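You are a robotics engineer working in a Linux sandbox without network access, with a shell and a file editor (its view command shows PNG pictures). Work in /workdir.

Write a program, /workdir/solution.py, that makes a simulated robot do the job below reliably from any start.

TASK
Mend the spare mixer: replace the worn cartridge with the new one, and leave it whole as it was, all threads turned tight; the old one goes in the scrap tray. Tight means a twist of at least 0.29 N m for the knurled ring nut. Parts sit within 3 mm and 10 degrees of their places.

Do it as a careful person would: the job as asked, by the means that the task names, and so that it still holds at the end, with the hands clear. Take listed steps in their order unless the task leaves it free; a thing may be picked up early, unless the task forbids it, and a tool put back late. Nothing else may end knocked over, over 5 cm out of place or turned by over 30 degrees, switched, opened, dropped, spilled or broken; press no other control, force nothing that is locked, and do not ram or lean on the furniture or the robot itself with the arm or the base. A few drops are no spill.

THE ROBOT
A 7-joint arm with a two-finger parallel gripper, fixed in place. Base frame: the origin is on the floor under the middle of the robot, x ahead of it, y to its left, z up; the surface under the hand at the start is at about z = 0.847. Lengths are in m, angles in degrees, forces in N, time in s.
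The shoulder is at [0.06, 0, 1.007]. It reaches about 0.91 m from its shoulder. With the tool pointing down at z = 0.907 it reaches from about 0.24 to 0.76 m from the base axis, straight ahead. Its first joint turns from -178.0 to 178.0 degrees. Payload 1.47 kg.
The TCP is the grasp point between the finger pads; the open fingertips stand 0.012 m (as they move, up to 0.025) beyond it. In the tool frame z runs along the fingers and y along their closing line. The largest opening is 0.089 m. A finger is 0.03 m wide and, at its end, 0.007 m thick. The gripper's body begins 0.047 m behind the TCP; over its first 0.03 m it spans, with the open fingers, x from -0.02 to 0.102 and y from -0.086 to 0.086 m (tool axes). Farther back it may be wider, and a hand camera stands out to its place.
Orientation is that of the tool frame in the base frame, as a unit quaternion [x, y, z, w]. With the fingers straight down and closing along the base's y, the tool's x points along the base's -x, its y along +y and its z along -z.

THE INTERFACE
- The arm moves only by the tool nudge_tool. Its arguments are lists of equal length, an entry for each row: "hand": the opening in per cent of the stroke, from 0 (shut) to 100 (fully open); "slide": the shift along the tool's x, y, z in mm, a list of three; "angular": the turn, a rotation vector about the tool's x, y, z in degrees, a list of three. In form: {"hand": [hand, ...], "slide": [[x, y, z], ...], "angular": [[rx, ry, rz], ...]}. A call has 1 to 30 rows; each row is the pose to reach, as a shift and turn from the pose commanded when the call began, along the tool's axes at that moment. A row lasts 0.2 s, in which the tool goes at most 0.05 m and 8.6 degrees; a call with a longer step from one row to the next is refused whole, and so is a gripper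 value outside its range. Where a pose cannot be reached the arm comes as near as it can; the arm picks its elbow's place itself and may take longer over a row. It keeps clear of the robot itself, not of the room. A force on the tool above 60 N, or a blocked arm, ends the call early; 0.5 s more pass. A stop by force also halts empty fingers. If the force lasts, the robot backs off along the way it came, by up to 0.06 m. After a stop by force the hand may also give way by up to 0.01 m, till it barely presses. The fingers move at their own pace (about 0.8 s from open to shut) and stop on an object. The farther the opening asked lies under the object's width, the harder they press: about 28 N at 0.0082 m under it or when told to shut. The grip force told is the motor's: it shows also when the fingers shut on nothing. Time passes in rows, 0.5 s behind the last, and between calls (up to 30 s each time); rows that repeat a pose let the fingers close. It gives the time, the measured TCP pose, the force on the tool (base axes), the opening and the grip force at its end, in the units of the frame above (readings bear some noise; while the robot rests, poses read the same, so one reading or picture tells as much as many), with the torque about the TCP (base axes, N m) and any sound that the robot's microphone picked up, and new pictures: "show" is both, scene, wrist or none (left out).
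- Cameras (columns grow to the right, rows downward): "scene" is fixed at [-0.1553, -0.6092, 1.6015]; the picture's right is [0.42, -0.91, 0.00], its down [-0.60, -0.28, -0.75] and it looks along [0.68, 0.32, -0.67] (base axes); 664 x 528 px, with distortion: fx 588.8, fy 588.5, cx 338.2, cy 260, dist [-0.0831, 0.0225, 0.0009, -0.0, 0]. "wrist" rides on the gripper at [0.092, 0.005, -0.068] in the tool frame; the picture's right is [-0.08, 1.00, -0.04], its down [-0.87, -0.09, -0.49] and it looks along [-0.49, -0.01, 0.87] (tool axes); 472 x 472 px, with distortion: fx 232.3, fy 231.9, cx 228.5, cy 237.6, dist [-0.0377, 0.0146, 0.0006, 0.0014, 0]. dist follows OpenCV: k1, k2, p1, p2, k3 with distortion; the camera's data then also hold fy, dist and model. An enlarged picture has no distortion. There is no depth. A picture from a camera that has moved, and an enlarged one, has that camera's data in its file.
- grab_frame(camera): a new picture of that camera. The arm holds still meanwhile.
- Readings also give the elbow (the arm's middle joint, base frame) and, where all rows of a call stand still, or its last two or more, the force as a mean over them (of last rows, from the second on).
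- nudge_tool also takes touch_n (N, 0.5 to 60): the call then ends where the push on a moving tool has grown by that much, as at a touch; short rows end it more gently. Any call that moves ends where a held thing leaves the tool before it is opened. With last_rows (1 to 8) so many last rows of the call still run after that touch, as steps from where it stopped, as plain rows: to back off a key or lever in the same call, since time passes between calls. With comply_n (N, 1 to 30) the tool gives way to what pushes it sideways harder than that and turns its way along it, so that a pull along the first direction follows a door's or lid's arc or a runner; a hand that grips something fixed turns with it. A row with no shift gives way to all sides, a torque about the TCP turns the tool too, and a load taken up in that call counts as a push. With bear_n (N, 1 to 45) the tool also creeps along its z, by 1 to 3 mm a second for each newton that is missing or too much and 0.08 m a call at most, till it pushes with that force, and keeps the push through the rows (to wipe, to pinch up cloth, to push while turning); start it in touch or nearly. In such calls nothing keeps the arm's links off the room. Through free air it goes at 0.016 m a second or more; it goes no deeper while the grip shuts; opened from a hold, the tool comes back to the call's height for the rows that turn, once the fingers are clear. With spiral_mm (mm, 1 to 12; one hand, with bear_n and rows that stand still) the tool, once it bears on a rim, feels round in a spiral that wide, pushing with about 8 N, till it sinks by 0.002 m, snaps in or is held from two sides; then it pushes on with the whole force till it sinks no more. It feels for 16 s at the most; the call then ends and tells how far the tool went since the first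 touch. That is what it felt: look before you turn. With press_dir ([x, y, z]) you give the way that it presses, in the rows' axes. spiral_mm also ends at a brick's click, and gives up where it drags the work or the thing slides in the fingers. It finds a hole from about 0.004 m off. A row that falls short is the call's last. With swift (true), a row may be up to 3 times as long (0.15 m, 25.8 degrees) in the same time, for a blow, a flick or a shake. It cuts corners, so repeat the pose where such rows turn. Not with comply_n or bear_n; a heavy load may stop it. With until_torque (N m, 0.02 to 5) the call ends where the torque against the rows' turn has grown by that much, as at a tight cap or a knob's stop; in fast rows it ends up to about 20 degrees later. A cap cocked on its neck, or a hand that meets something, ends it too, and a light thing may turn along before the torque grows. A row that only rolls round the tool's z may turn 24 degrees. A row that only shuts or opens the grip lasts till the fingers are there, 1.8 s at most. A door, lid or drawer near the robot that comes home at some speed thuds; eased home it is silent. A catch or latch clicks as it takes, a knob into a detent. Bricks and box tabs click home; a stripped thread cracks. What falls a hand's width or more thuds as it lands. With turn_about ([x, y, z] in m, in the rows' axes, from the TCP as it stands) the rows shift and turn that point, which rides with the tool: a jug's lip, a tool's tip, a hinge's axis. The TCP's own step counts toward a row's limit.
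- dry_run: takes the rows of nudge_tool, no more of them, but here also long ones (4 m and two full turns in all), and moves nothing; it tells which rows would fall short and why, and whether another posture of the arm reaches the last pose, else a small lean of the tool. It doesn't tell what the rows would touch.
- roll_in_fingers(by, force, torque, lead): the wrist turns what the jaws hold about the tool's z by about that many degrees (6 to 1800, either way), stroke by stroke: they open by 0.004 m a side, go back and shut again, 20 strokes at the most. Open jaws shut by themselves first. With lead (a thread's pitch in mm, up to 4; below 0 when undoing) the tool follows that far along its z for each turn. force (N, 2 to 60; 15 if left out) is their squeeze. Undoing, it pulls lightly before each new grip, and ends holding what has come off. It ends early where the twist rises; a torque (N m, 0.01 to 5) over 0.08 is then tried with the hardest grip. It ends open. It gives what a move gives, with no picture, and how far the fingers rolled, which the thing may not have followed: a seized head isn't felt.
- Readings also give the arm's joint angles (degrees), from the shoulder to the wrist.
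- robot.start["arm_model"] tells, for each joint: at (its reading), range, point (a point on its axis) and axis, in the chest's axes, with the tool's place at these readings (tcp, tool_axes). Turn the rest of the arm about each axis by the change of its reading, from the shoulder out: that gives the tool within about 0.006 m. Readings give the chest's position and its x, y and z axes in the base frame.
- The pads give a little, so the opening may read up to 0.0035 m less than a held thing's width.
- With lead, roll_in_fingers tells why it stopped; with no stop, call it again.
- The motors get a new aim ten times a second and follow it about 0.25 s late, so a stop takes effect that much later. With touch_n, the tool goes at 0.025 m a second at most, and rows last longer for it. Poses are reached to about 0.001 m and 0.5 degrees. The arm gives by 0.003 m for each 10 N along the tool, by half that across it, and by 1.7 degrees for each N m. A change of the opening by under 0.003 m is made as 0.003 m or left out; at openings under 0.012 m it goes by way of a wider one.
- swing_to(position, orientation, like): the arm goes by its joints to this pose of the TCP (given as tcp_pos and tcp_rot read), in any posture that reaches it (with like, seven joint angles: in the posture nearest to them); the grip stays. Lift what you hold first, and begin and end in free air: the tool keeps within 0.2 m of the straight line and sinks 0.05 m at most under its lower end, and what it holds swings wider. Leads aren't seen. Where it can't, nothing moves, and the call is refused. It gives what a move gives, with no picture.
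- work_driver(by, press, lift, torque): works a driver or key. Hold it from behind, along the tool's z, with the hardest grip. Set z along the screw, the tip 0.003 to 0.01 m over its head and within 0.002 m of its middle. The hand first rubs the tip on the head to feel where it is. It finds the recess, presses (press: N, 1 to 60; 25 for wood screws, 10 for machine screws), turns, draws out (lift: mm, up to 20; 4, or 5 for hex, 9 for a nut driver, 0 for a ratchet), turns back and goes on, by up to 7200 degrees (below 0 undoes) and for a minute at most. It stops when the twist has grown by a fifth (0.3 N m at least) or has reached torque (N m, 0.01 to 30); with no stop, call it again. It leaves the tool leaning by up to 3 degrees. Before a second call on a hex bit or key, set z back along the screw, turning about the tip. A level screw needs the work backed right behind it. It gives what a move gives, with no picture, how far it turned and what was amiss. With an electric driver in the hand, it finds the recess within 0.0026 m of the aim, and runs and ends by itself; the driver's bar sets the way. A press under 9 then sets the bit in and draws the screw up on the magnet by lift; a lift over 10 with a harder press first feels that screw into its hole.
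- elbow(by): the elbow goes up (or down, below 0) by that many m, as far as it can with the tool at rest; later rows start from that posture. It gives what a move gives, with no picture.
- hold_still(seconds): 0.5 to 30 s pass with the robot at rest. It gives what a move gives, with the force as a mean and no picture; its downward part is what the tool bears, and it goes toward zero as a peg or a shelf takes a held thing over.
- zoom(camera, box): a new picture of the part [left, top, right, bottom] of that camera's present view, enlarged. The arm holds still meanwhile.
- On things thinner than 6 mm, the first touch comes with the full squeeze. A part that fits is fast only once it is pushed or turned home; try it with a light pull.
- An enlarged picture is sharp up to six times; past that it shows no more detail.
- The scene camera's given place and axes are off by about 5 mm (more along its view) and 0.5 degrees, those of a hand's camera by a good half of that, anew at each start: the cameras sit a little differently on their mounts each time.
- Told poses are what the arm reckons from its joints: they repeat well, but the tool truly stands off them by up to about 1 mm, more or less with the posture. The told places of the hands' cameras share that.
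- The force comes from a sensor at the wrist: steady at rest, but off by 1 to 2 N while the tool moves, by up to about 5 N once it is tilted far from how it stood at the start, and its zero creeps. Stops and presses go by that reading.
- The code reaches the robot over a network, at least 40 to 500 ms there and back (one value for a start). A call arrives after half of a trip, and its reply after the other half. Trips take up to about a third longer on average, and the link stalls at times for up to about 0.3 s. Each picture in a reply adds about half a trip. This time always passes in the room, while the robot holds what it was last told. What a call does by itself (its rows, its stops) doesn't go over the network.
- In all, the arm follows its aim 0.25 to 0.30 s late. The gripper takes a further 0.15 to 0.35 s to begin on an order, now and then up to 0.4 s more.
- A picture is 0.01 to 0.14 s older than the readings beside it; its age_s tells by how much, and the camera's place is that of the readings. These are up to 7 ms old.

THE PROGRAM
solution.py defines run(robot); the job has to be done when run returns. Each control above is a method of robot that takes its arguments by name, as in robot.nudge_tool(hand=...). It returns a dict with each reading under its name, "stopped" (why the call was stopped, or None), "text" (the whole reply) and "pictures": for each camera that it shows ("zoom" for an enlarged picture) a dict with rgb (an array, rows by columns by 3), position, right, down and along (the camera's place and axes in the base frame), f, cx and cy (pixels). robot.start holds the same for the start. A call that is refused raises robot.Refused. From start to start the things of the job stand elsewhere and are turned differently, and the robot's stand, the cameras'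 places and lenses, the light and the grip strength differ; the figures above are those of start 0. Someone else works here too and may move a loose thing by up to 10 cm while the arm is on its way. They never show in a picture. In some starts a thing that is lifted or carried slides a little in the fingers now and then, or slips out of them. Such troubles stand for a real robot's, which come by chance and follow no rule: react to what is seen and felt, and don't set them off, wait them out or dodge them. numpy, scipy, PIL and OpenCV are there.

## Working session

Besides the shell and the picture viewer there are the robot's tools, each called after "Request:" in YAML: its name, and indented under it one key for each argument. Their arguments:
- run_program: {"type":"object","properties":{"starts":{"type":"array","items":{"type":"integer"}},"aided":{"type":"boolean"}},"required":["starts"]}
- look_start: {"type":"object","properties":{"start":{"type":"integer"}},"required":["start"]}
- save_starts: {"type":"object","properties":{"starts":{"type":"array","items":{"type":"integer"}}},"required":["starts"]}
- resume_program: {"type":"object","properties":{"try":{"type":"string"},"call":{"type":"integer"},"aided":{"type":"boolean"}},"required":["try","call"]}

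Start 0 reads:
t: 0.0
tcp_pos: [0.404, -0.0151, 1.2156]
tcp_rot: [-0.001, 1.0, 0.0, 0.0]
force: [-0.2, 0.0, -0.1]
moment: [-0.01, -0.02, 0.0]
finger_gap: 0.0889
grasp_force: 0.0
joint angles: [75.8, -35.8, -44.7, 92.1, -26.5, 112.7, -153.8]
elbow: [0.0609, -0.1459, 1.2659]
chest position: [-0.0001, 0.0001, 1.0071]
chest axes: [[1.0, 0.0002, 0.0], [-0.0002, 1.0, 0.0], [0.0, 0.0, 1.0]]
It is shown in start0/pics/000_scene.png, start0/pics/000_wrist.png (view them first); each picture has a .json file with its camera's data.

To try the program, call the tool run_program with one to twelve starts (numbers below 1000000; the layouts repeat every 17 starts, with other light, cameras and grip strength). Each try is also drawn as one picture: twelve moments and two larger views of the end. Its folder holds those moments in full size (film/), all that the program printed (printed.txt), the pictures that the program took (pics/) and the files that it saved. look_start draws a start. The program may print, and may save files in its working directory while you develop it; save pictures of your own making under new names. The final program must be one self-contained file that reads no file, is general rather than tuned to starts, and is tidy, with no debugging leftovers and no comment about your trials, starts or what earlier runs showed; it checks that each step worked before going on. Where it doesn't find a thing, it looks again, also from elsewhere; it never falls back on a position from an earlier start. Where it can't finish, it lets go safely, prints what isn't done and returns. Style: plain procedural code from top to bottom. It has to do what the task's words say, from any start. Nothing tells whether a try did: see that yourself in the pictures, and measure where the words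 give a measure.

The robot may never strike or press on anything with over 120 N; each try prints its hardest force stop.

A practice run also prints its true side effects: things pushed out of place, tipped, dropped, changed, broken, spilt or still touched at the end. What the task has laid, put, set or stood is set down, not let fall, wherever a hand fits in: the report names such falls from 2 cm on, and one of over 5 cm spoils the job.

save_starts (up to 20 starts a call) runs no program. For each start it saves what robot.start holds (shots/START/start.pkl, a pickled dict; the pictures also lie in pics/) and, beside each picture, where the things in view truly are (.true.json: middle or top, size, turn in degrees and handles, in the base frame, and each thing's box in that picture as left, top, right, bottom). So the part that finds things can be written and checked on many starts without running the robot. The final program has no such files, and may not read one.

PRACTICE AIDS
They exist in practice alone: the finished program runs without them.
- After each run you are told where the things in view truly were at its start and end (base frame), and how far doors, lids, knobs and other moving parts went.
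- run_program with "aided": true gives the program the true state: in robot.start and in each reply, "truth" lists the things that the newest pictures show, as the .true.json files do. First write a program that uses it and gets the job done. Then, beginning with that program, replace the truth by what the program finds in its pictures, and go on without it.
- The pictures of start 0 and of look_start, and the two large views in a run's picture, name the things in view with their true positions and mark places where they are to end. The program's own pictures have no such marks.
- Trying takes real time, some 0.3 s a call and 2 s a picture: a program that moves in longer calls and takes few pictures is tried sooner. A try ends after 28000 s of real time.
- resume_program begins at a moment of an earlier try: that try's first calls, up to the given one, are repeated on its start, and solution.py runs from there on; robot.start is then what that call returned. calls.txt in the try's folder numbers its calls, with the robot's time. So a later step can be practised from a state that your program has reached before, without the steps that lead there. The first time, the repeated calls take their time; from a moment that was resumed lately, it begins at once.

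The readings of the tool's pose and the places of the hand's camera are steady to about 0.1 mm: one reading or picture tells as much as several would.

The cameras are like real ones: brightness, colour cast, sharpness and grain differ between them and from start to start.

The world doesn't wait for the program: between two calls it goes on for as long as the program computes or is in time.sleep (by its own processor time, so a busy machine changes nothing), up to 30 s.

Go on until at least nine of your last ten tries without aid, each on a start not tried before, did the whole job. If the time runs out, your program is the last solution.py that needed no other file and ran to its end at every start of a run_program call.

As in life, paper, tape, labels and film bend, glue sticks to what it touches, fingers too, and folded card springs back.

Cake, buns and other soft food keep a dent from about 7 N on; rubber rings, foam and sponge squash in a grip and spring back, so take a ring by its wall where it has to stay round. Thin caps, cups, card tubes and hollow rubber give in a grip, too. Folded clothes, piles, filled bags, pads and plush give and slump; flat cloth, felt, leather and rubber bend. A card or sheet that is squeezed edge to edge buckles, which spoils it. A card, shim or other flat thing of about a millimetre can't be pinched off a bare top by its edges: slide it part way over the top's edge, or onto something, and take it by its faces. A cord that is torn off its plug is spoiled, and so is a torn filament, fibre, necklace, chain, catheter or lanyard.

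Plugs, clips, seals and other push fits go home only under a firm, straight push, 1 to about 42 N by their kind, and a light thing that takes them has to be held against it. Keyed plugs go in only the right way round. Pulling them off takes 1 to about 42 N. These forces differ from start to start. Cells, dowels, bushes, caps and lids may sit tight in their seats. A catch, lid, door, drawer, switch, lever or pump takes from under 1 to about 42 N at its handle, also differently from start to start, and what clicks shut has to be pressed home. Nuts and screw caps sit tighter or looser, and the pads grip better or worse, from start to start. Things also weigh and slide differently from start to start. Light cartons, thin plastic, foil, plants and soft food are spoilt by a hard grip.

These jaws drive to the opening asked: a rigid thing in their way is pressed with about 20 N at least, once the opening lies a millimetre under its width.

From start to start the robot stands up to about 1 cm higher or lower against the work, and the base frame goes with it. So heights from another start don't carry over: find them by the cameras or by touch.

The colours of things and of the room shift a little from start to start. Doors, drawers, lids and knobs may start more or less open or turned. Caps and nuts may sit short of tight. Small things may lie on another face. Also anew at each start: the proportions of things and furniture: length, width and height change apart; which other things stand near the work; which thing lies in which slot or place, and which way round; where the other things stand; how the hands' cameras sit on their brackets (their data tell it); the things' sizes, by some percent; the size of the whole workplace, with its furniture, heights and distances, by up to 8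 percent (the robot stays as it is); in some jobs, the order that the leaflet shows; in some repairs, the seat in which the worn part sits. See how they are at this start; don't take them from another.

```bash
cd /workdir && ls -laR . | head -50 && cat start0/pics/*.json
```

```text
.:
total 16
drwxr-xr-x  4 agent agent 4096 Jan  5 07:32 .
drwxr-xr-x 22 root  root  4096 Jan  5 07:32 ..
drwxr-xr-x  2 agent agent 4096 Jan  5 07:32 pics
drwxr-xr-x  3 agent agent 4096 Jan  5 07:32 start0

./pics:
total 8
drwxr-xr-x 2 agent agent 4096 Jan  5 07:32 .
drwxr-xr-x 4 agent agent 4096 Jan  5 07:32 ..

./start0:
total 12
drwxr-xr-x 3 agent agent 4096 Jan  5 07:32 .
drwxr-xr-x 4 agent agent 4096 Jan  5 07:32 ..
drwxr-xr-x 2 agent agent 4096 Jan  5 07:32 pics

./start0/pics:
total 780
drwxr-xr-x 2 agent agent   4096 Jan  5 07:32 .
drwxr-xr-x 3 agent agent   4096 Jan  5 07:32 ..
-rw-r--r-- 1 agent agent    274 Jan  1  1970 000_scene.json
-rw-r--r-- 1 agent agent 468240 Jan  1  1970 000_scene.png
-rw-r--r-- 1 agent agent    278 Jan  1  1970 000_wrist.json
-rw-r--r-- 1 agent agent 308348 Jan  1  1970 000_wrist.png
{"position": [-0.1553, -0.6092, 1.6015], "right": [0.4233, -0.906, 0.0], "down": [-0.6041, -0.2823, -0.7452], "along": [0.6752, 0.3155, -0.6668], "f": 588.8, "cx": 338.2, "cy": 260.0, "fy": 588.5, "dist": [-0.0831, 0.0225, 0.0009, -0.0, 0], "model": "radial", "age_s": 0.02}{"position": [0.3121, -0.0094, 1.2849], "right": [0.0806, 0.9959, 0.0397], "down": [0.8696, -0.0897, 0.4855], "along": [0.4872, -0.0046, -0.8733], "f": 232.3, "cx": 228.5, "cy": 237.6, "fy": 231.9, "dist": [-0.0377, 0.0146, 0.0006, 0.0014, 0], "model": "radial", "age_s": 0.024}
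```

View /workdir/start0/pics/000_scene.png

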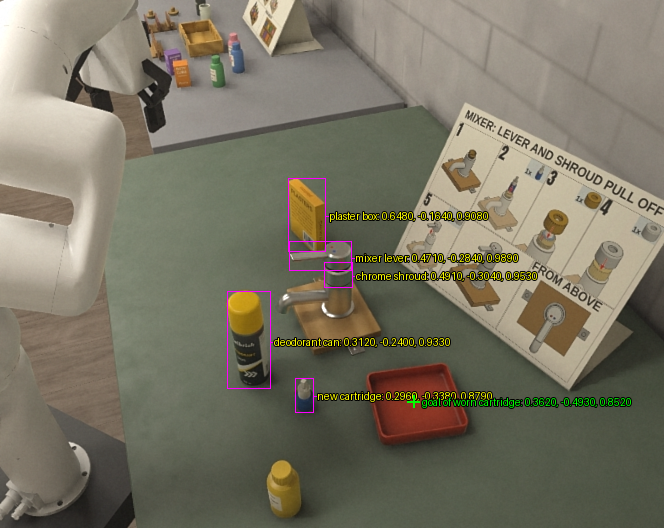

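View /workdir/start0/pics/000_wrist.png

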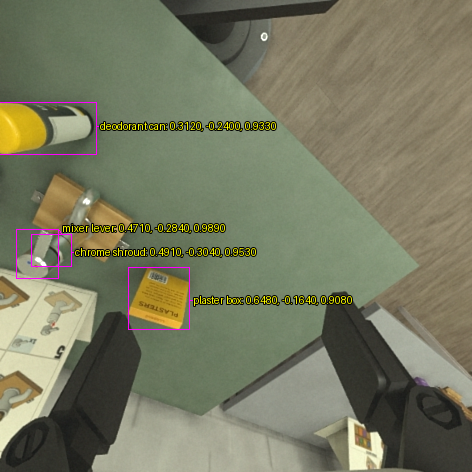

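Request:
save_starts:
  starts: [0,1,2,3,4,5,6,7,8,9,10,11,12,13,14,15,16]

```text
shots/0: start.pkl, pics/000_scene.true.json, pics/000_wrist.true.json
shots/1: start.pkl, pics/000_scene.true.json, pics/000_wrist.true.json
shots/2: start.pkl, pics/000_scene.true.json, pics/000_wrist.true.json
shots/3: start.pkl, pics/000_scene.true.json, pics/000_wrist.true.json
shots/4: start.pkl, pics/000_scene.true.json, pics/000_wrist.true.json
shots/5: start.pkl, pics/000_scene.true.json, pics/000_wrist.true.json
shots/6: start.pkl, pics/000_scene.true.json, pics/000_wrist.true.json
shots/7: start.pkl, pics/000_scene.true.json, pics/000_wrist.true.json
shots/8: start.pkl, pics/000_scene.true.json, pics/000_wrist.true.json
shots/9: start.pkl, pics/000_scene.true.json, pics/000_wrist.true.json
shots/10: start.pkl, pics/000_scene.true.json, pics/000_wrist.true.json
shots/11: start.pkl, pics/000_scene.true.json, pics/000_wrist.true.json
shots/12: start.pkl, pics/000_scene.true.json, pics/000_wrist.true.json
shots/13: start.pkl, pics/000_scene.true.json, pics/000_wrist.true.json
shots/14: start.pkl, pics/000_scene.true.json, pics/000_wrist.true.json
shots/15: start.pkl, pics/000_scene.true.json, pics/000_wrist.true.json
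shots/16: start.pkl, pics/000_scene.true.json, pics/000_wrist.true.json
```

```bash
cd /workdir && nproc && free -g && python3 -c "
import sys, numpy, scipy, cv2, PIL; print(sys.version, numpy.__version__, scipy.__version__, cv2.__version__, PIL.__version__)"; pip list 2>/dev/null | head -80; which gcc g++
```

```text
2
               total        used        free      shared  buff/cache   available
Mem:               3           0           3           0           0           3
Swap:              0           0           0
3.13.15 (main, Aug  5 2026, 12:25:43) [GCC 15.3.0] 2.3.5 1.16.1 4.12.0 12.3.0which: no gcc in (/usr/local/sbin:/usr/local/bin:/usr/sbin:/usr/bin:/sbin:/bin)
which: no g++ in (/usr/local/sbin:/usr/local/bin:/usr/sbin:/usr/bin:/sbin:/bin)
```

```bash
cd /workdir && ls -R shots/0 && cat shots/0/pics/*.true.json && python3 -c "
import pickle
d=pickle.load(open('shots/0/start.pkl','rb'))
for k,v in d.items():
    if k=='pictures':
        for c,p in v.items():
            print(c,{a:(b if a!='rgb' else b.shape) for a,b in p.items()})
    else: print(k,v)
"; python3 -c "help('modules')" 2>/dev/null | head -80
```

```text
shots/0:
pics
start.pkl

shots/0/pics:
000_scene.json
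000_scene.png
000_scene.true.json
000_wrist.json
000_wrist.png
000_wrist.true.json
{"time_s": 0.0, "things": [{"name": "new cartridge", "centre": [0.296, -0.338, 0.879], "size": [0.025, 0.029, 0.064], "yaw": 178.0, "tilt": 0, "foot_top_z": [0.847, 0.911], "box": [295, 378, 313, 412]}, {"name": "chrome shroud", "centre": [0.491, -0.304, 0.953], "size": [0.047, 0.047, 0.028], "yaw": -134.0, "tilt": 0, "foot_top_z": [0.938, 0.967], "box": [324, 262, 352, 287]}, {"name": "mixer lever", "centre": [0.471, -0.284, 0.989], "size": [0.043, 0.1, 0.035], "yaw": -134.0, "tilt": 0, "foot_top_z": [0.972, 1.007], "box": [289, 241, 351, 270]}, {"name": "scrap tray", "top": [0.362, -0.493, 0.852], "size": [0.111, 0.124], "yaw": -146.0}, {"name": "mini conditioner", "centre": [0.305, -0.184, 0.894], "size": [0.041, 0.041, 0.094], "yaw": -132.0, "tilt": 0, "foot_top_z": [0.847, 0.941], "box": [203, 322, 235, 376]}, {"name": "plaster box", "centre": [0.648, -0.164, 0.908], "size": [0.101, 0.021, 0.121], "yaw": 58.0, "tilt": 0, "foot_top_z": [0.847, 0.969], "box": [288, 178, 325, 251]}]}{"time_s": 0.0, "things": [{"name": "new cartridge", "centre": [0.296, -0.338, 0.879], "size": [0.025, 0.029, 0.064], "yaw": 178.0, "tilt": 0, "foot_top_z": [0.847, 0.911], "box": [-15, 108, 24, 127]}, {"name": "chrome shroud", "centre": [0.491, -0.304, 0.953], "size": [0.047, 0.047, 0.028], "yaw": -134.0, "tilt": 0, "foot_top_z": [0.938, 0.967], "box": [31, 234, 71, 266]}, {"name": "mixer lever", "centre": [0.471, -0.284, 0.989], "size": [0.043, 0.1, 0.035], "yaw": -134.0, "tilt": 0, "foot_top_z": [0.972, 1.007], "box": [16, 229, 58, 278]}, {"name": "scrap tray", "top": [0.362, -0.493, 0.852], "size": [0.111, 0.124], "yaw": -146.0}, {"name": "mini conditioner", "centre": [0.305, -0.184, 0.894], "size": [0.041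, 0.041, 0.094], "yaw": -132.0, "tilt": 0, "foot_top_z": [0.847, 0.941], "box": [73, 97, 125, 130]}, {"name": "plaster box", "centre": [0.648, -0.164, 0.908], "size": [0.101, 0.021, 0.121], "yaw": 58.0, "tilt": 0, "foot_top_z": [0.847, 0.969], "box": [128, 267, 189, 329]}]}stopped None
text t: 0.0
tcp_pos: [0.404, -0.0151, 1.2156]
tcp_rot: [-0.001, 1.0, 0.0, 0.0]
force: [-0.2, 0.0, -0.1]
moment: [-0.01, -0.02, 0.0]
finger_gap: 0.0889
grasp_force: 0.0
joint angles: [75.8, -35.8, -44.7, 92.1, -26.5, 112.7, -153.8]
elbow: [0.0609, -0.1459, 1.2659]
chest position: [-0.0001, 0.0001, 1.0071]
chest axes: [[1.0, 0.0002, 0.0], [-0.0002, 1.0, 0.0], [0.0, 0.0, 1.0]]
t 0.0
tcp_pos [0.404, -0.0151, 1.2156]
tcp_rot [-0.001, 1.0, 0.0, 0.0]
force [-0.2, 0.0, -0.1]
moment [-0.01, -0.02, 0.0]
finger_gap 0.0889
grasp_force 0.0
joint angles [75.8, -35.8, -44.7, 92.1, -26.5, 112.7, -153.8]
elbow [0.0609, -0.1459, 1.2659]
chest position [-0.0001, 0.0001, 1.0071]
chest axes [[1.0, 0.0002, 0.0], [-0.0002, 1.0, 0.0], [0.0, 0.0, 1.0]]
scene {'position': array([-0.1553, -0.6092,  1.6015]), 'right': array([ 0.4233, -0.906 ,  0.    ]), 'down': array([-0.6041, -0.2823, -0.7452]), 'along': array([ 0.6752,  0.3155, -0.6668]), 'f': 588.8, 'cx': 338.2, 'cy': 260.0, 'fy': 588.5, 'dist': array([-0.0831,  0.0225,  0.0009, -0.    ,  0.    ]), 'model': 'radial', 'age_s': 0.02, 'rgb': (528, 664, 3)}
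wrist {'position': array([ 0.3121, -0.0094,  1.2849]), 'right': array([0.0806, 0.9959, 0.0397]), 'down': array([ 0.8696, -0.0897,  0.4855]), 'along': array([ 0.4872, -0.0046, -0.8733]), 'f': 232.3, 'cx': 228.5, 'cy': 237.6, 'fy': 231.9, 'dist': array([-0.0377,  0.0146,  0.0006,  0.0014,  0.    ]), 'model': 'radial', 'age_s': 0.024, 'rgb': (472, 472, 3)}
arm_model {'at': [75.84, -35.81, -44.66, 92.15, -26.47, 112.68, -153.77], 'range': [[-175.0, 175.0], [-116.0, 118.0], [-175.0, 175.0], [-3.0, 181.0], [-175.0, 175.0], [-95.0, 178.0], [-175.0, 175.0]], 'point': [[0.06, 0.0, 0.0], [0.06, 0.0, 0.0], [0.0181, -0.1662, 0.2376], [0.0613, -0.1459, 0.2595], [0.336, -0.0488, 0.4555], [0.336, -0.0488, 0.4555], [0.4041, -0.0152, 0.3585]], 'axis': [[0.0, 0.0, 1.0], [-0.9696, 0.2446, 0.0], [-0.1431, -0.5673, 0.811], [-0.5502, 0.7267, 0.4112], [0.8274, 0.4084, 0.3854], [-0.4426, 0.8967, 0.0], [-0.0001, -0.0001, -1.0]], 'slides': [False, False, False, False, False, False, False], 'tcp': [0.4041, -0.0152, 0.2087], 'tool_axes': [[-1.0, -0.0007, 0.0001], [-0.0007, 1.0, -0.0001], [-0.0001, -0.0001, -1.0]]}

Please wait a moment while I gather a list of all available modules...

OpenGL              _stat               fcntl               readline
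PIL                 _statistics         filecmp             reprlib
__future__          _string             fileinput           resource
__hello__           _strptime           fnmatch             rlcompleter
__phello__          _struct             fractions           robot_link
_abc                _suggestions        fsspec              runpy
_aix_support        _symtable           ftplib              sched
_android_support    _sysconfig          functools           scipy
_apple_support      _sysconfigdata__linux_x86_64-linux-gnu gc                  secrets
_ast                _testbuffer         genericpath         select
_asyncio            _testcapi           getopt              selectors
_bisect             _testclinic         getpass             shelve
_blake2             _testclinic_limited gettext             shlex
_bz2                _testexternalinspection glfw                shutil
_codecs             _testimportmultiple glob                signal
_codecs_cn          _testinternalcapi   graphlib            site
_codecs_hk          _testlimitedcapi    grp                 smtplib
_codecs_iso2022     _testmultiphase     gzip                socket
_codecs_jp          _testsinglephase    hashlib             socketserver
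_codecs_kr          _thread             heapq               sqlite3
_codecs_tw          _threading_local    hmac                sre_compile
_collections        _tokenize           html                sre_constants
_collections_abc    _tracemalloc        http                sre_parse
_colorize           _typing             idlelib             ssl
_compat_pickle      _uuid               imaplib             stat
_compression        _warnings           importlib           statistics
_contextvars        _weakref            importlib_resources string
_csv                _weakrefset         inspect             stringprep
_ctypes             _xxtestfuzz         io                  struct
_ctypes_test        _zoneinfo           ipaddress           subprocess
_curses             abc                 itertools           symtable
_curses_panel       absl                json                sys
_datetime           antigravity         keyword             sysconfig
_dbm                argparse            linecache           syslog
_decimal            array               locale              tabnanny
_elementtree        ast                 logging             tarfile
_functools          asyncio             lzma                tempfile
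_gdbm               atexit              mailbox             termios
_hashlib            base64              marshal             test
_heapq              bdb                 math                textwrap
_imp                binascii            mimetypes           this
_interpchannels     bisect              mmap                threading
_interpqueues       builtins            modulefinder        time
_interpreters       bz2                 mujoco              timeit
_io                 cProfile            multiprocessing     tkinter
_ios_support        calendar            netrc               token
_json               cmath               ntpath              tokenize
_locale             cmd                 nturl2path          tomllib
_lsprof             code                numbers             trace
_lzma               codecs              numpy               traceback
_markupbase         codeop              opcode              tracemalloc
_md5                collections         operator            tty
_multibytecodec     colorsys            optparse            turtle
_multiprocessing    compileall          os                  turtledemo
_opcode             concurrent          pathlib             types
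_opcode_metadata    configparser        pdb                 typing
_operator           contextlib          pickle              typing_extensions
_osx_support        contextvars         pickletools         unicodedata
_pickle             copy                pkgutil             unittest
_posixshmem         copyreg             platform            urllib
_posixsubprocess    csv                 plistlib            uuid
_py_abc             ctypes              poplib              venv
_pydatetime         curses              posix               warnings
_pydecimal          cv2                 posixpath           wave
_pyio               dataclasses         pprint              weakref
_pylong             datetime            profile             webbrowser
_pyrepl             dbm                 pstats              wsgiref
_queue              decimal             pty                 xml
_random             difflib             pwd                 xmlrpc
_sha1               dis                 py_compile          xxlimited
_sha2               doctest             pyclbr              xxlimited_35
_sha3               email               pydoc               xxsubtype
_signal             encodings           pydoc_data          zipapp
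_sitebuiltins       ensurepip           pyexpat             zipfile
_socket             enum                queue               zipimport
_sqlite3            errno               quopri              zipp
_sre                etils               random              zlib
```

```bash
cd /workdir && mkdir -p dev && cat > dev/mont.py <<'E'
import pickle,numpy as np,cv2
from PIL import Image
for cam in ['scene','wrist']:
  for j,grp in enumerate([range(0,6),range(6,12),range(12,17)]):
    ims=[]
    for s in grp:
        im=pickle.load(open(f'shots/{s}/start.pkl','rb'))['pictures'][cam]['rgb'].copy()
        cv2.putText(im,str(s),(10,30),0,1,(255,0,0),2)
        ims.append(im)
    while len(ims)<6: ims.append(np.zeros_like(ims[0]))
    Image.fromarray(np.vstack([np.hstack(ims[:3]),np.hstack(ims[3:])])).save(f'dev/m_{cam}_{j}.png')
E
python3 dev/mont.py
```

```text
(no output)
```

View /workdir/dev/m_scene_0.png

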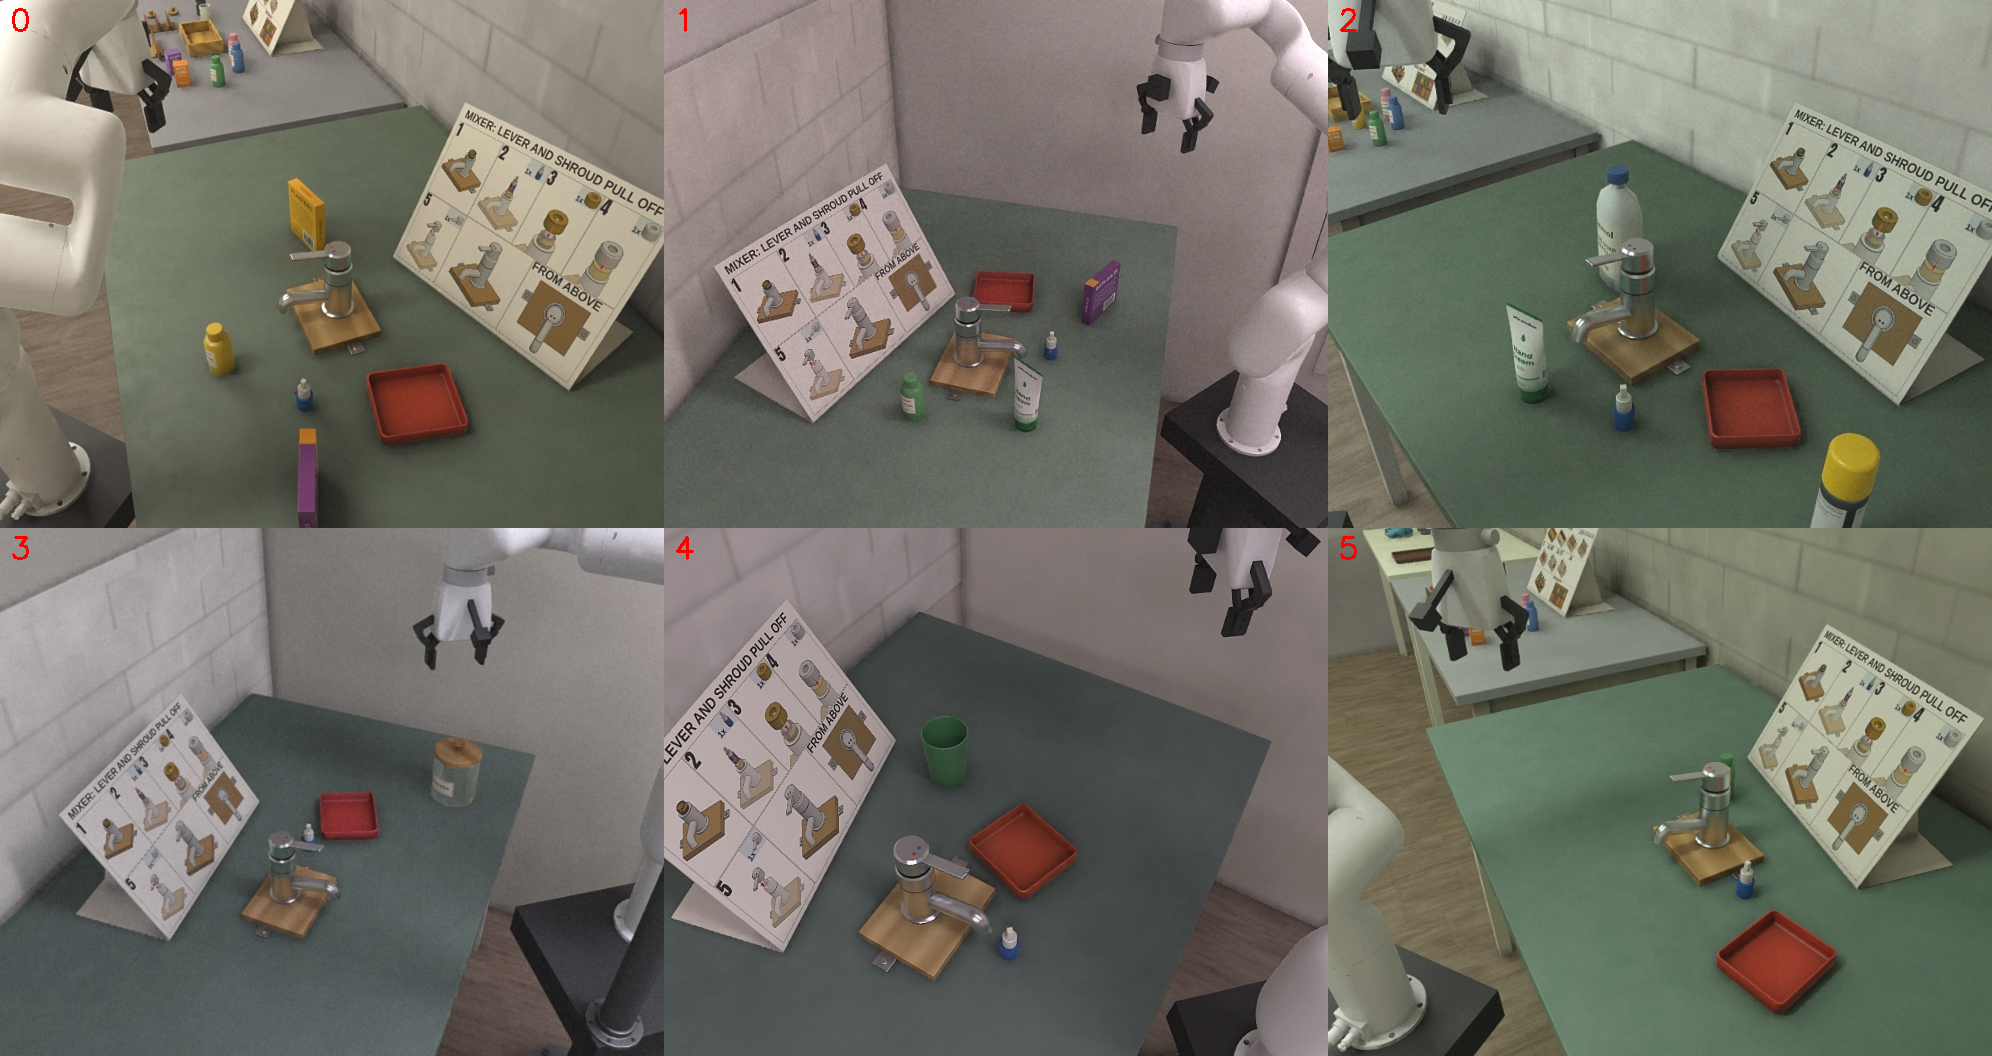

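View /workdir/dev/m_scene_1.png

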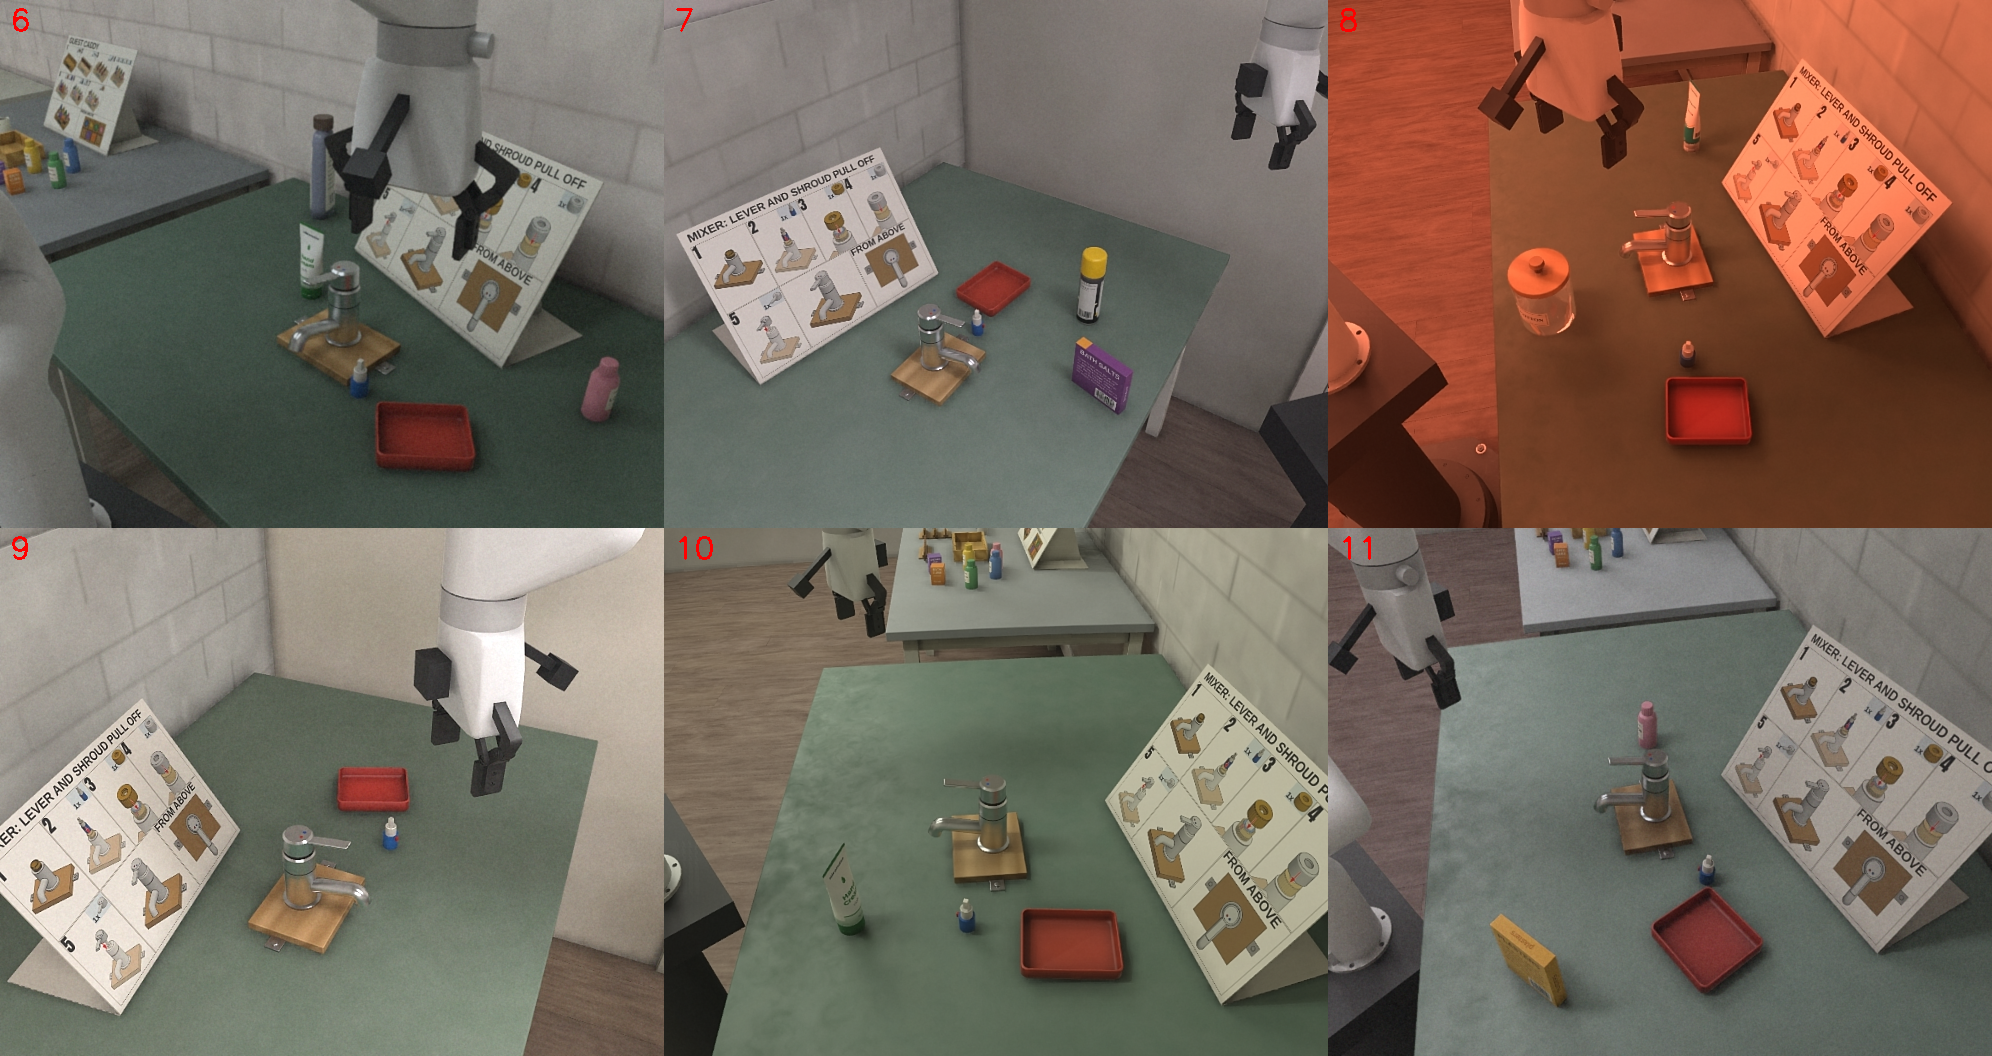

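View /workdir/dev/m_scene_2.png

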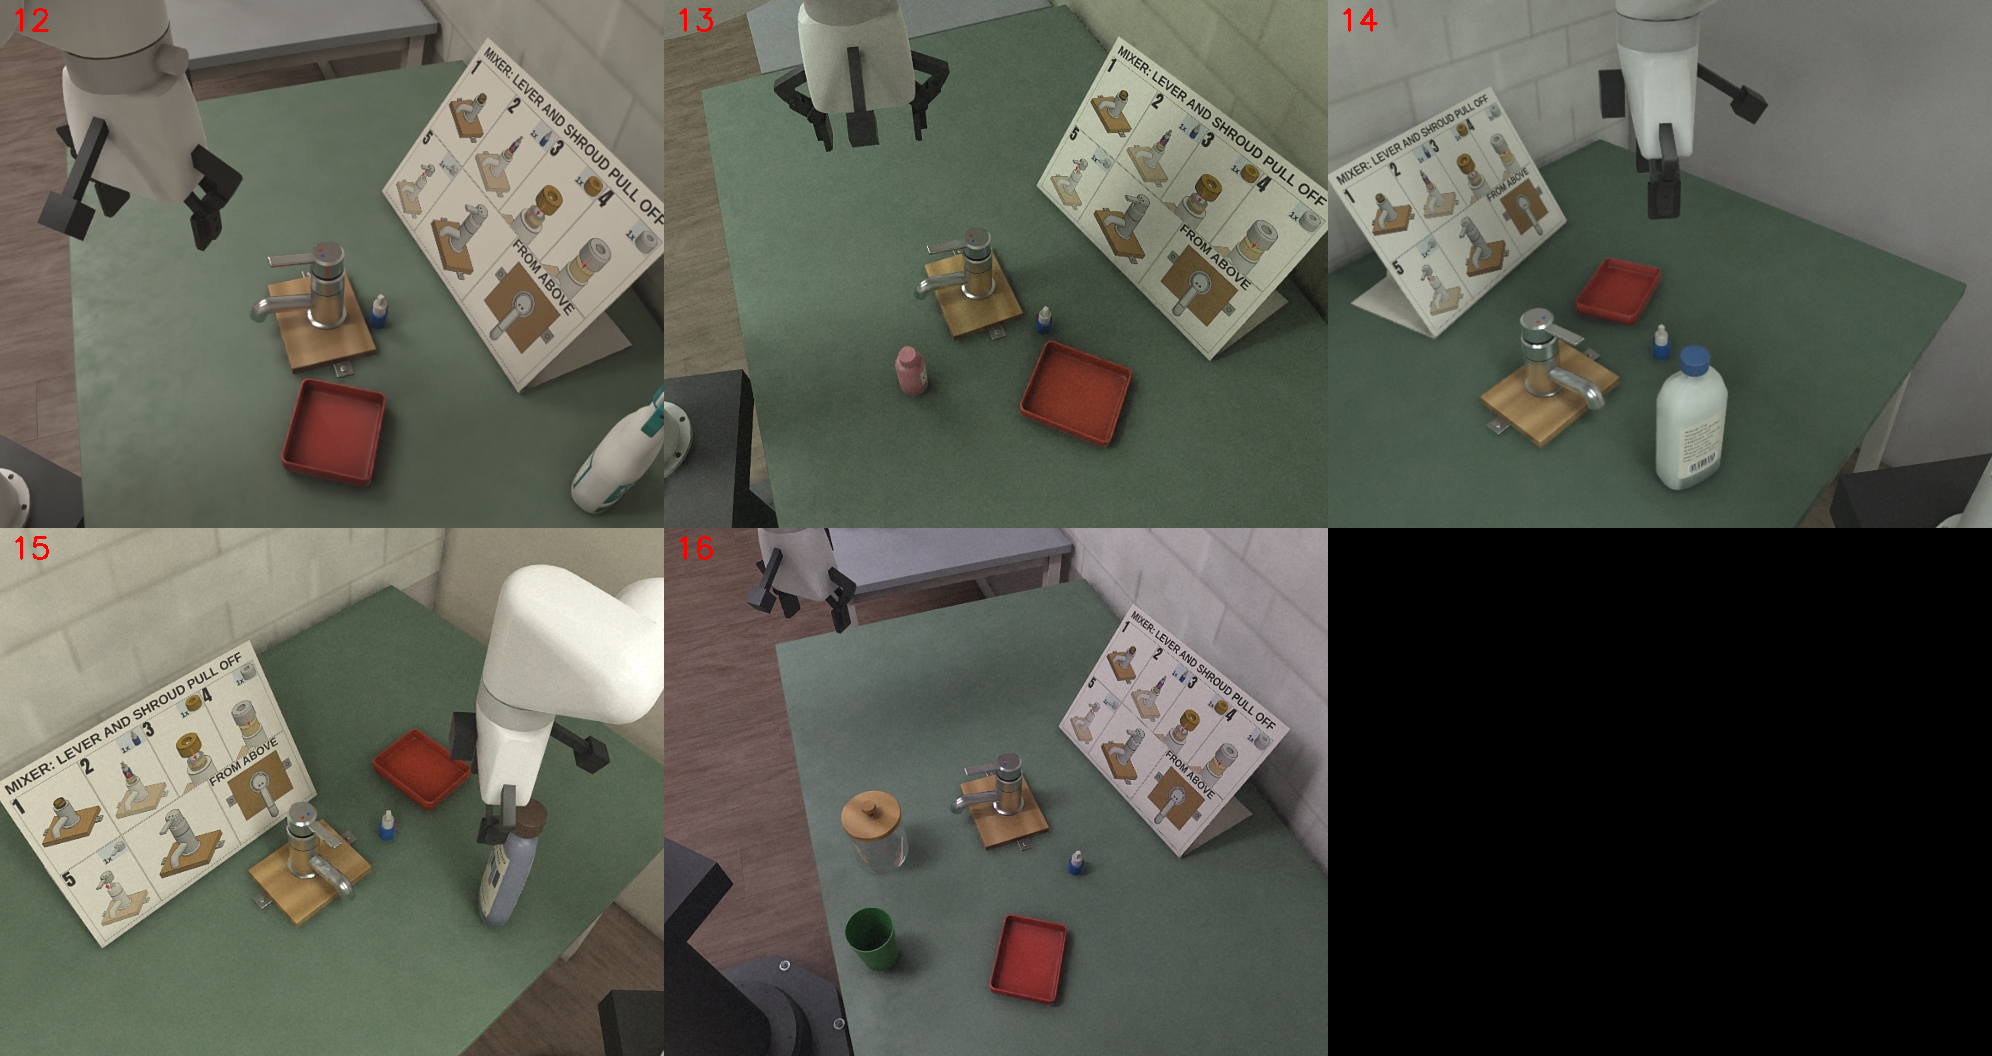

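```bash
cd /workdir && cat > dev/tab.py <<'E'
import json,pickle,sys,numpy as np
for s in range(17):
    d=pickle.load(open(f'shots/{s}/start.pkl','rb'))
    th={}
    for c in ['scene','wrist']:
        for t in json.load(open(f'shots/{s}/pics/000_{c}.true.json'))['things']: th[t['name']]=t
    sc=d['pictures']['scene'];w=d['pictures']['wrist']
    print('==',s,'tcp',d['tcp_pos'],d['tcp_rot'],'q',d['joint angles'],'scene',sc['position'],sc['f'],'wf',w['f'],w['rgb'].shape, 'chest',d['chest position'])
    for n,t in th.items():
        print('   ',n,t.get('centre',t.get('top')),t['size'],t['yaw'],t.get('foot_top_z'))
E
python3 dev/tab.py
```

```text
== 0 tcp [0.404, -0.0151, 1.2156] [-0.001, 1.0, 0.0, 0.0] q [75.8, -35.8, -44.7, 92.1, -26.5, 112.7, -153.8] scene [-0.1553 -0.6092  1.6015] 588.8 wf 232.3 (472, 472, 3) chest [-0.0001, 0.0001, 1.0071]
    new cartridge [0.296, -0.338, 0.879] [0.025, 0.029, 0.064] 178.0 [0.847, 0.911]
    chrome shroud [0.491, -0.304, 0.953] [0.047, 0.047, 0.028] -134.0 [0.938, 0.967]
    mixer lever [0.471, -0.284, 0.989] [0.043, 0.1, 0.035] -134.0 [0.972, 1.007]
    scrap tray [0.362, -0.493, 0.852] [0.111, 0.124] -146.0 None
    mini conditioner [0.305, -0.184, 0.894] [0.041, 0.041, 0.094] -132.0 [0.847, 0.941]
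    plaster box [0.648, -0.164, 0.908] [0.101, 0.021, 0.121] 58.0 [0.847, 0.969]
== 1 tcp [0.0732, -0.3119, 1.2564] [-0.002, 1.0, -0.001, 0.0] q [-87.6, -20.0, 0.0, 87.4, 0.0, 112.5, 92.2] scene [0.9468 0.4134 1.741 ] 662.0 wf 263.7 (472, 472, 3) chest [0.0, 0.0, 1.0069]
    new cartridge [0.311, -0.323, 0.863] [0.027, 0.03, 0.064] 138.0 [0.831, 0.895]
    chrome shroud [0.453, -0.4, 0.936] [0.049, 0.049, 0.029] -140.0 [0.922, 0.951]
    mixer lever [0.434, -0.377, 0.973] [0.045, 0.105, 0.035] -140.0 [0.955, 0.991]
    scrap tray [0.271, -0.539, 0.835] [0.108, 0.125] -129.0 None
    bath salt box [0.132, -0.378, 0.883] [0.112, 0.021, 0.104] 17.0 [0.831, 0.935]
== 2 tcp [0.3371, -0.2516, 1.184] [0.0, 1.0, 0.001, 0.001] q [-33.3, -15.9, -7.0, 97.2, -1.8, 98.5, 139.6] scene [-0.3767 -0.4183  1.4203] 666.5 wf 235.9 (472, 472, 3) chest [-0.0001, -0.0001, 1.007]
    new cartridge [0.248, -0.48, 0.793] [0.028, 0.031, 0.07] 89.0 [0.758, 0.828]
    chrome shroud [0.427, -0.522, 0.873] [0.051, 0.051, 0.031] -149.0 [0.857, 0.889]
    mixer lever [0.411, -0.495, 0.913] [0.046, 0.109, 0.038] -149.0 [0.894, 0.932]
    scrap tray [0.241, -0.648, 0.762] [0.109, 0.121] 83.0 None
    hand cream tube [0.321, -0.361, 0.831] [0.065, 0.042, 0.147] -133.0 [0.758, 0.905]
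== 3 tcp [0.4684, 0.2567, 1.0969] [-0.001, 1.0, 0.001, 0.0] q [27.5, 1.0, 4.7, 94.4, 0.0, 84.5, -147.9] scene [-0.538   0.7135  1.6174] 642.6 wf 242.5 (472, 472, 3) chest [-0.0001, -0.0001, 1.007]
    new cartridge [0.426, 0.553, 0.753] [0.026, 0.029, 0.065] 156.0 [0.721, 0.786]
    chrome shroud [0.297, 0.622, 0.828] [0.048, 0.048, 0.029] -36.0 [0.813, 0.842]
    mixer lever [0.28, 0.599, 0.865] [0.043, 0.102, 0.036] -36.0 [0.847, 0.883]
    scrap tray [0.496, 0.452, 0.734] [0.119, 0.134, 0.025] 80.0 [0.721, 0.746]
    cotton ball jar [0.528, 0.199, 0.796] [0.103, 0.103, 0.149] -154.0 [0.721, 0.87]
== 4 tcp [0.0799, -0.4558, 1.1853] [-0.001, 1.0, 0.0, 0.0] q [-87.0, 0.5, -0.5, 80.0, 0.0, 99.5, 92.4] scene [0.4841 0.1438 1.6115] 618.0 wf 258.9 (472, 472, 3) chest [0.0, 0.0001, 1.0071]
    new cartridge [0.389, -0.242, 0.813] [0.028, 0.032, 0.071] -3.0 [0.777, 0.848]
    chrome shroud [0.504, -0.332, 0.895] [0.052, 0.052, 0.032] -132.0 [0.879, 0.91]
    mixer lever [0.481, -0.31, 0.935] [0.047, 0.111, 0.039] -132.0 [0.916, 0.955]
    scrap tray [0.333, -0.404, 0.782] [0.115, 0.127] -151.0 None
== 5 tcp [0.3878, -0.0171, 1.1694] [0.001, 1.0, 0.0, 0.0] q [-79.7, -44.7, 41.6, 105.3, 29.5, 108.6, 142.9] scene [-0.2336 -0.5887  1.47  ] 583.4 wf 250.2 (472, 472, 3) chest [0.0, -0.0, 1.0071]
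    new cartridge [0.452, -0.415, 0.837] [0.027, 0.031, 0.069] 158.0 [0.803, 0.871]
    chrome shroud [0.544, -0.324, 0.916] [0.05, 0.05, 0.031] -127.0 [0.901, 0.932]
    mixer lever [0.52, -0.306, 0.956] [0.046, 0.108, 0.038] -127.0 [0.937, 0.975]
    scrap tray [0.33, -0.502, 0.807] [0.112, 0.126] -113.0 None
== 6 tcp [0.2998, -0.2988, 1.1122] [0.0, 1.0, 0.0, -0.001] q [-51.6, -17.7, 0.3, 111.1, 0.0, 86.6, 128.7] scene [-0.1797 -0.4919  1.3566] 638.3 wf 249.5 (472, 472, 3) chest [-0.0001, -0.0, 1.007]
    new cartridge [0.459, -0.179, 0.785] [0.026, 0.029, 0.06] 85.0 [0.755, 0.815]
    chrome shroud [0.548, -0.102, 0.854] [0.047, 0.047, 0.027] -104.0 [0.84, 0.867]
    mixer lever [0.52, -0.095, 0.888] [0.043, 0.101, 0.033] -104.0 [0.872, 0.904]
    scrap tray [0.41, -0.296, 0.768] [0.099, 0.122, 0.027] 27.0 [0.755, 0.782]
== 7 tcp [0.1286, -0.3577, 1.042] [0.0, 1.0, 0.0, 0.0] q [-79.4, -22.4, 0.2, 126.6, 0.1, 75.7, 100.8] scene [0.6466 0.269  1.3799] 555.1 wf 260.8 (472, 472, 3) chest [0.0, -0.0, 1.0071]
    new cartridge [0.536, -0.459, 0.683] [0.022, 0.025, 0.054] -126.0 [0.656, 0.71]
    chrome shroud [0.623, -0.395, 0.746] [0.04, 0.04, 0.024] -136.0 [0.733, 0.758]
    mixer lever [0.606, -0.377, 0.777] [0.037, 0.086, 0.03] -136.0 [0.762, 0.792]
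    scrap tray [0.485, -0.565, 0.659] [0.091, 0.12] 127.0 None
    deodorant can [0.326, -0.454, 0.732] [0.044, 0.044, 0.153] 18.0 [0.656, 0.809]
    bath salt box [0.37, -0.274, 0.702] [0.1, 0.019, 0.093] -59.0 [0.656, 0.748]
== 8 tcp [0.3775, -0.2682, 1.0865] [-0.001, 1.0, 0.0, 0.0] q [-35.5, -12.2, -4.1, 110.2, -0.9, 81.9, 140.5] scene [ 0.0448 -0.6555  1.4518] 567.8 wf 226.3 (472, 472, 3) chest [0.0001, -0.0, 1.007]
    new cartridge [0.44, -0.384, 0.691] [0.024, 0.028, 0.055] 118.0 [0.664, 0.719]
    chrome shroud [0.597, -0.239, 0.755] [0.045, 0.045, 0.025] -128.0 [0.743, 0.767]
    mixer lever [0.576, -0.222, 0.787] [0.041, 0.097, 0.03] -128.0 [0.771, 0.802]
    scrap tray [0.385, -0.464, 0.668] [0.094, 0.117] -141.0 None
    cotton ball jar [0.361, -0.145, 0.734] [0.097, 0.097, 0.14] -74.0 [0.664, 0.804]
== 9 tcp [0.4882, -0.1924, 1.0094] [0.001, 1.0, 0.0, -0.001] q [-22.5, -1.3, -1.6, 111.4, -0.1, 70.0, 155.9] scene [0.7673 0.2999 1.368 ] 650.3 wf 244.9 (472, 472, 3) chest [-0.0, -0.0, 1.0071]
    new cartridge [0.477, -0.42, 0.724] [0.024, 0.027, 0.055] -154.0 [0.697, 0.752]
    chrome shroud [0.64, -0.34, 0.787] [0.044, 0.044, 0.025] -131.0 [0.775, 0.8]
    mixer lever [0.619, -0.322, 0.819] [0.04, 0.094, 0.03] -131.0 [0.804, 0.834]
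    scrap tray [0.46, -0.557, 0.7] [0.097, 0.115] -108.0 None
== 10 tcp [0.5338, 0.016, 1.0367] [0.001, 1.0, 0.001, 0.001] q [-103.4, -50.8, 72.9, 102.8, 48.2, 94.7, 145.9] scene [ 0.1005 -0.8163  1.4265] 574.4 wf 211.9 (472, 472, 3) chest [0.0001, -0.0002, 1.0069]
    new cartridge [0.427, -0.373, 0.725] [0.025, 0.029, 0.064] -148.0 [0.693, 0.757]
    chrome shroud [0.569, -0.275, 0.799] [0.047, 0.047, 0.028] -127.0 [0.784, 0.813]
    mixer lever [0.546, -0.258, 0.835] [0.042, 0.1, 0.035] -127.0 [0.818, 0.853]
    scrap tray [0.516, -0.508, 0.697] [0.104, 0.139] -134.0 None
== 11 tcp [0.315, -0.0583, 1.1752] [0.0, 1.0, 0.001, -0.001] q [-89.2, -54.8, 32.1, 111.4, 28.9, 115.8, 124.2] scene [ 0.0766 -0.7156  1.6097] 556.8 wf 237.7 (472, 472, 3) chest [0.0, -0.0001, 1.007]
    new cartridge [0.536, -0.388, 0.847] [0.026, 0.029, 0.065] -156.0 [0.814, 0.88]
    chrome shroud [0.579, -0.227, 0.922] [0.048, 0.048, 0.029] -124.0 [0.908, 0.937]
    mixer lever [0.555, -0.211, 0.96] [0.044, 0.102, 0.036] -124.0 [0.942, 0.978]
    scrap tray [0.445, -0.465, 0.819] [0.118, 0.126] -9.0 None
    plaster box [0.221, -0.325, 0.878] [0.105, 0.021, 0.126] 97.0 [0.814, 0.941]
== 12 tcp [0.285, -0.2686, 1.2493] [-0.001, 1.0, 0.0, -0.001] q [-48.1, -13.9, -1.5, 83.5, -0.4, 110.4, 130.3] scene [-0.0165 -0.5603  1.6381] 649.3 wf 285.0 (472, 472, 3) chest [-0.0001, -0.0, 1.0072]
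    new cartridge [0.558, -0.402, 0.844] [0.027, 0.031, 0.069] 65.0 [0.81, 0.878]
    chrome shroud [0.527, -0.325, 0.923] [0.05, 0.05, 0.031] -140.0 [0.908, 0.939]
    mixer lever [0.507, -0.302, 0.963] [0.046, 0.107, 0.038] -140.0 [0.944, 0.982]
    scrap tray [0.352, -0.416, 0.815] [0.115, 0.126] 101.0 None
== 13 tcp [0.2006, -0.4017, 1.1628] [0.0, 1.0, 0.0, 0.0] q [-69.7, -7.3, -0.9, 92.6, -0.1, 94.7, 109.4] scene [-0.3117 -0.4442  1.6111] 618.6 wf 192.0 (472, 472, 3) chest [0.0001, 0.0001, 1.007]
    new cartridge [0.149, -0.604, 0.798] [0.024, 0.027, 0.06] 136.0 [0.768, 0.829]
    chrome shroud [0.232, -0.515, 0.868] [0.045, 0.045, 0.027] -168.0 [0.854, 0.881]
    mixer lever [0.226, -0.489, 0.902] [0.041, 0.095, 0.033] -168.0 [0.886, 0.919]
    scrap tray [0.03, -0.629, 0.772] [0.116, 0.128] 148.0 None
    mini lotion [0.086, -0.398, 0.816] [0.041, 0.041, 0.094] 8.0 [0.768, 0.863]
== 14 tcp [0.3217, -0.3543, 0.9642] [0.0, 1.0, 0.0, 0.0] q [-53.3, -5.2, -0.2, 123.2, -0.1, 62.0, 126.5] scene [0.4113 0.2446 1.3026] 668.6 wf 243.8 (472, 472, 3) chest [0.0001, -0.0, 1.0069]
    new cartridge [0.303, -0.436, 0.668] [0.024, 0.028, 0.054] 33.0 [0.641, 0.695]
    chrome shroud [0.465, -0.386, 0.73] [0.045, 0.045, 0.024] -138.0 [0.718, 0.742]
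    mixer lever [0.446, -0.366, 0.761] [0.041, 0.096, 0.03] -138.0 [0.746, 0.775]
    scrap tray [0.348, -0.575, 0.652] [0.098, 0.129, 0.021] 153.0 [0.641, 0.662]
    soap refill bottle [0.298, -0.236, 0.734] [0.077, 0.054, 0.186] 25.0 [0.641, 0.827]
== 15 tcp [0.3953, -0.2192, 1.0591] [0.001, 1.0, 0.001, -0.001] q [-40.2, -15.2, 6.1, 117.5, 1.7, 77.9, 145.4] scene [0.538  0.2219 1.6325] 654.2 wf 250.3 (472, 472, 3) chest [-0.0, -0.0002, 1.0071]
    new cartridge [0.492, -0.394, 0.756] [0.026, 0.029, 0.065] -79.0 [0.723, 0.788]
    chrome shroud [0.622, -0.319, 0.831] [0.048, 0.048, 0.029] -136.0 [0.816, 0.846]
    mixer lever [0.602, -0.298, 0.868] [0.043, 0.102, 0.036] -136.0 [0.85, 0.886]
    scrap tray [0.434, -0.532, 0.727] [0.112, 0.133] -132.0 None
    shampoo bottle [0.323, -0.27, 0.848] [0.079, 0.048, 0.249] 88.0 [0.723, 0.972]
== 16 tcp [0.5267, -0.0901, 0.9051] [-0.002, 1.0, -0.001, 0.0] q [65.2, 50.5, -92.9, 117.5, 52.9, 74.9, 131.6] scene [-0.0485 -0.6628  1.4238] 571.6 wf 239.7 (472, 472, 3) chest [-0.0001, 0.0, 1.007]
    new cartridge [0.451, -0.575, 0.622] [0.024, 0.028, 0.054] 133.0 [0.595, 0.648]
    chrome shroud [0.52, -0.422, 0.683] [0.045, 0.045, 0.024] -135.0 [0.671, 0.695]
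    mixer lever [0.501, -0.402, 0.714] [0.041, 0.096, 0.03] -135.0 [0.7, 0.729]
    scrap tray [0.271, -0.568, 0.598] [0.092, 0.116] 102.0 None
    cotton ball jar [0.345, -0.264, 0.661] [0.093, 0.093, 0.134] 87.0 [0.595, 0.728]
```

```bash
cd /workdir && cat > solution.py <<'E'
import numpy as np
def run(robot):
    print(robot.start.get('truth'))
    r=robot.zoom(camera='scene',box=[370,30,664,370])
    print(r['text'])
    print({k:(v if k!='rgb' else v.shape) for k,v in r['pictures']['zoom'].items()})
    for b in [[400,40,520,160],[460,100,560,200],[500,150,610,260],[370,130,490,270],[470,220,590,340],[240,210,370,350],[350,290,410,350]]:
        r=robot.zoom(camera='scene',box=b)
        print({k:(v if k!='rgb' else v.shape) for k,v in r['pictures']['zoom'].items()})
E
```

```text
(no output)
```

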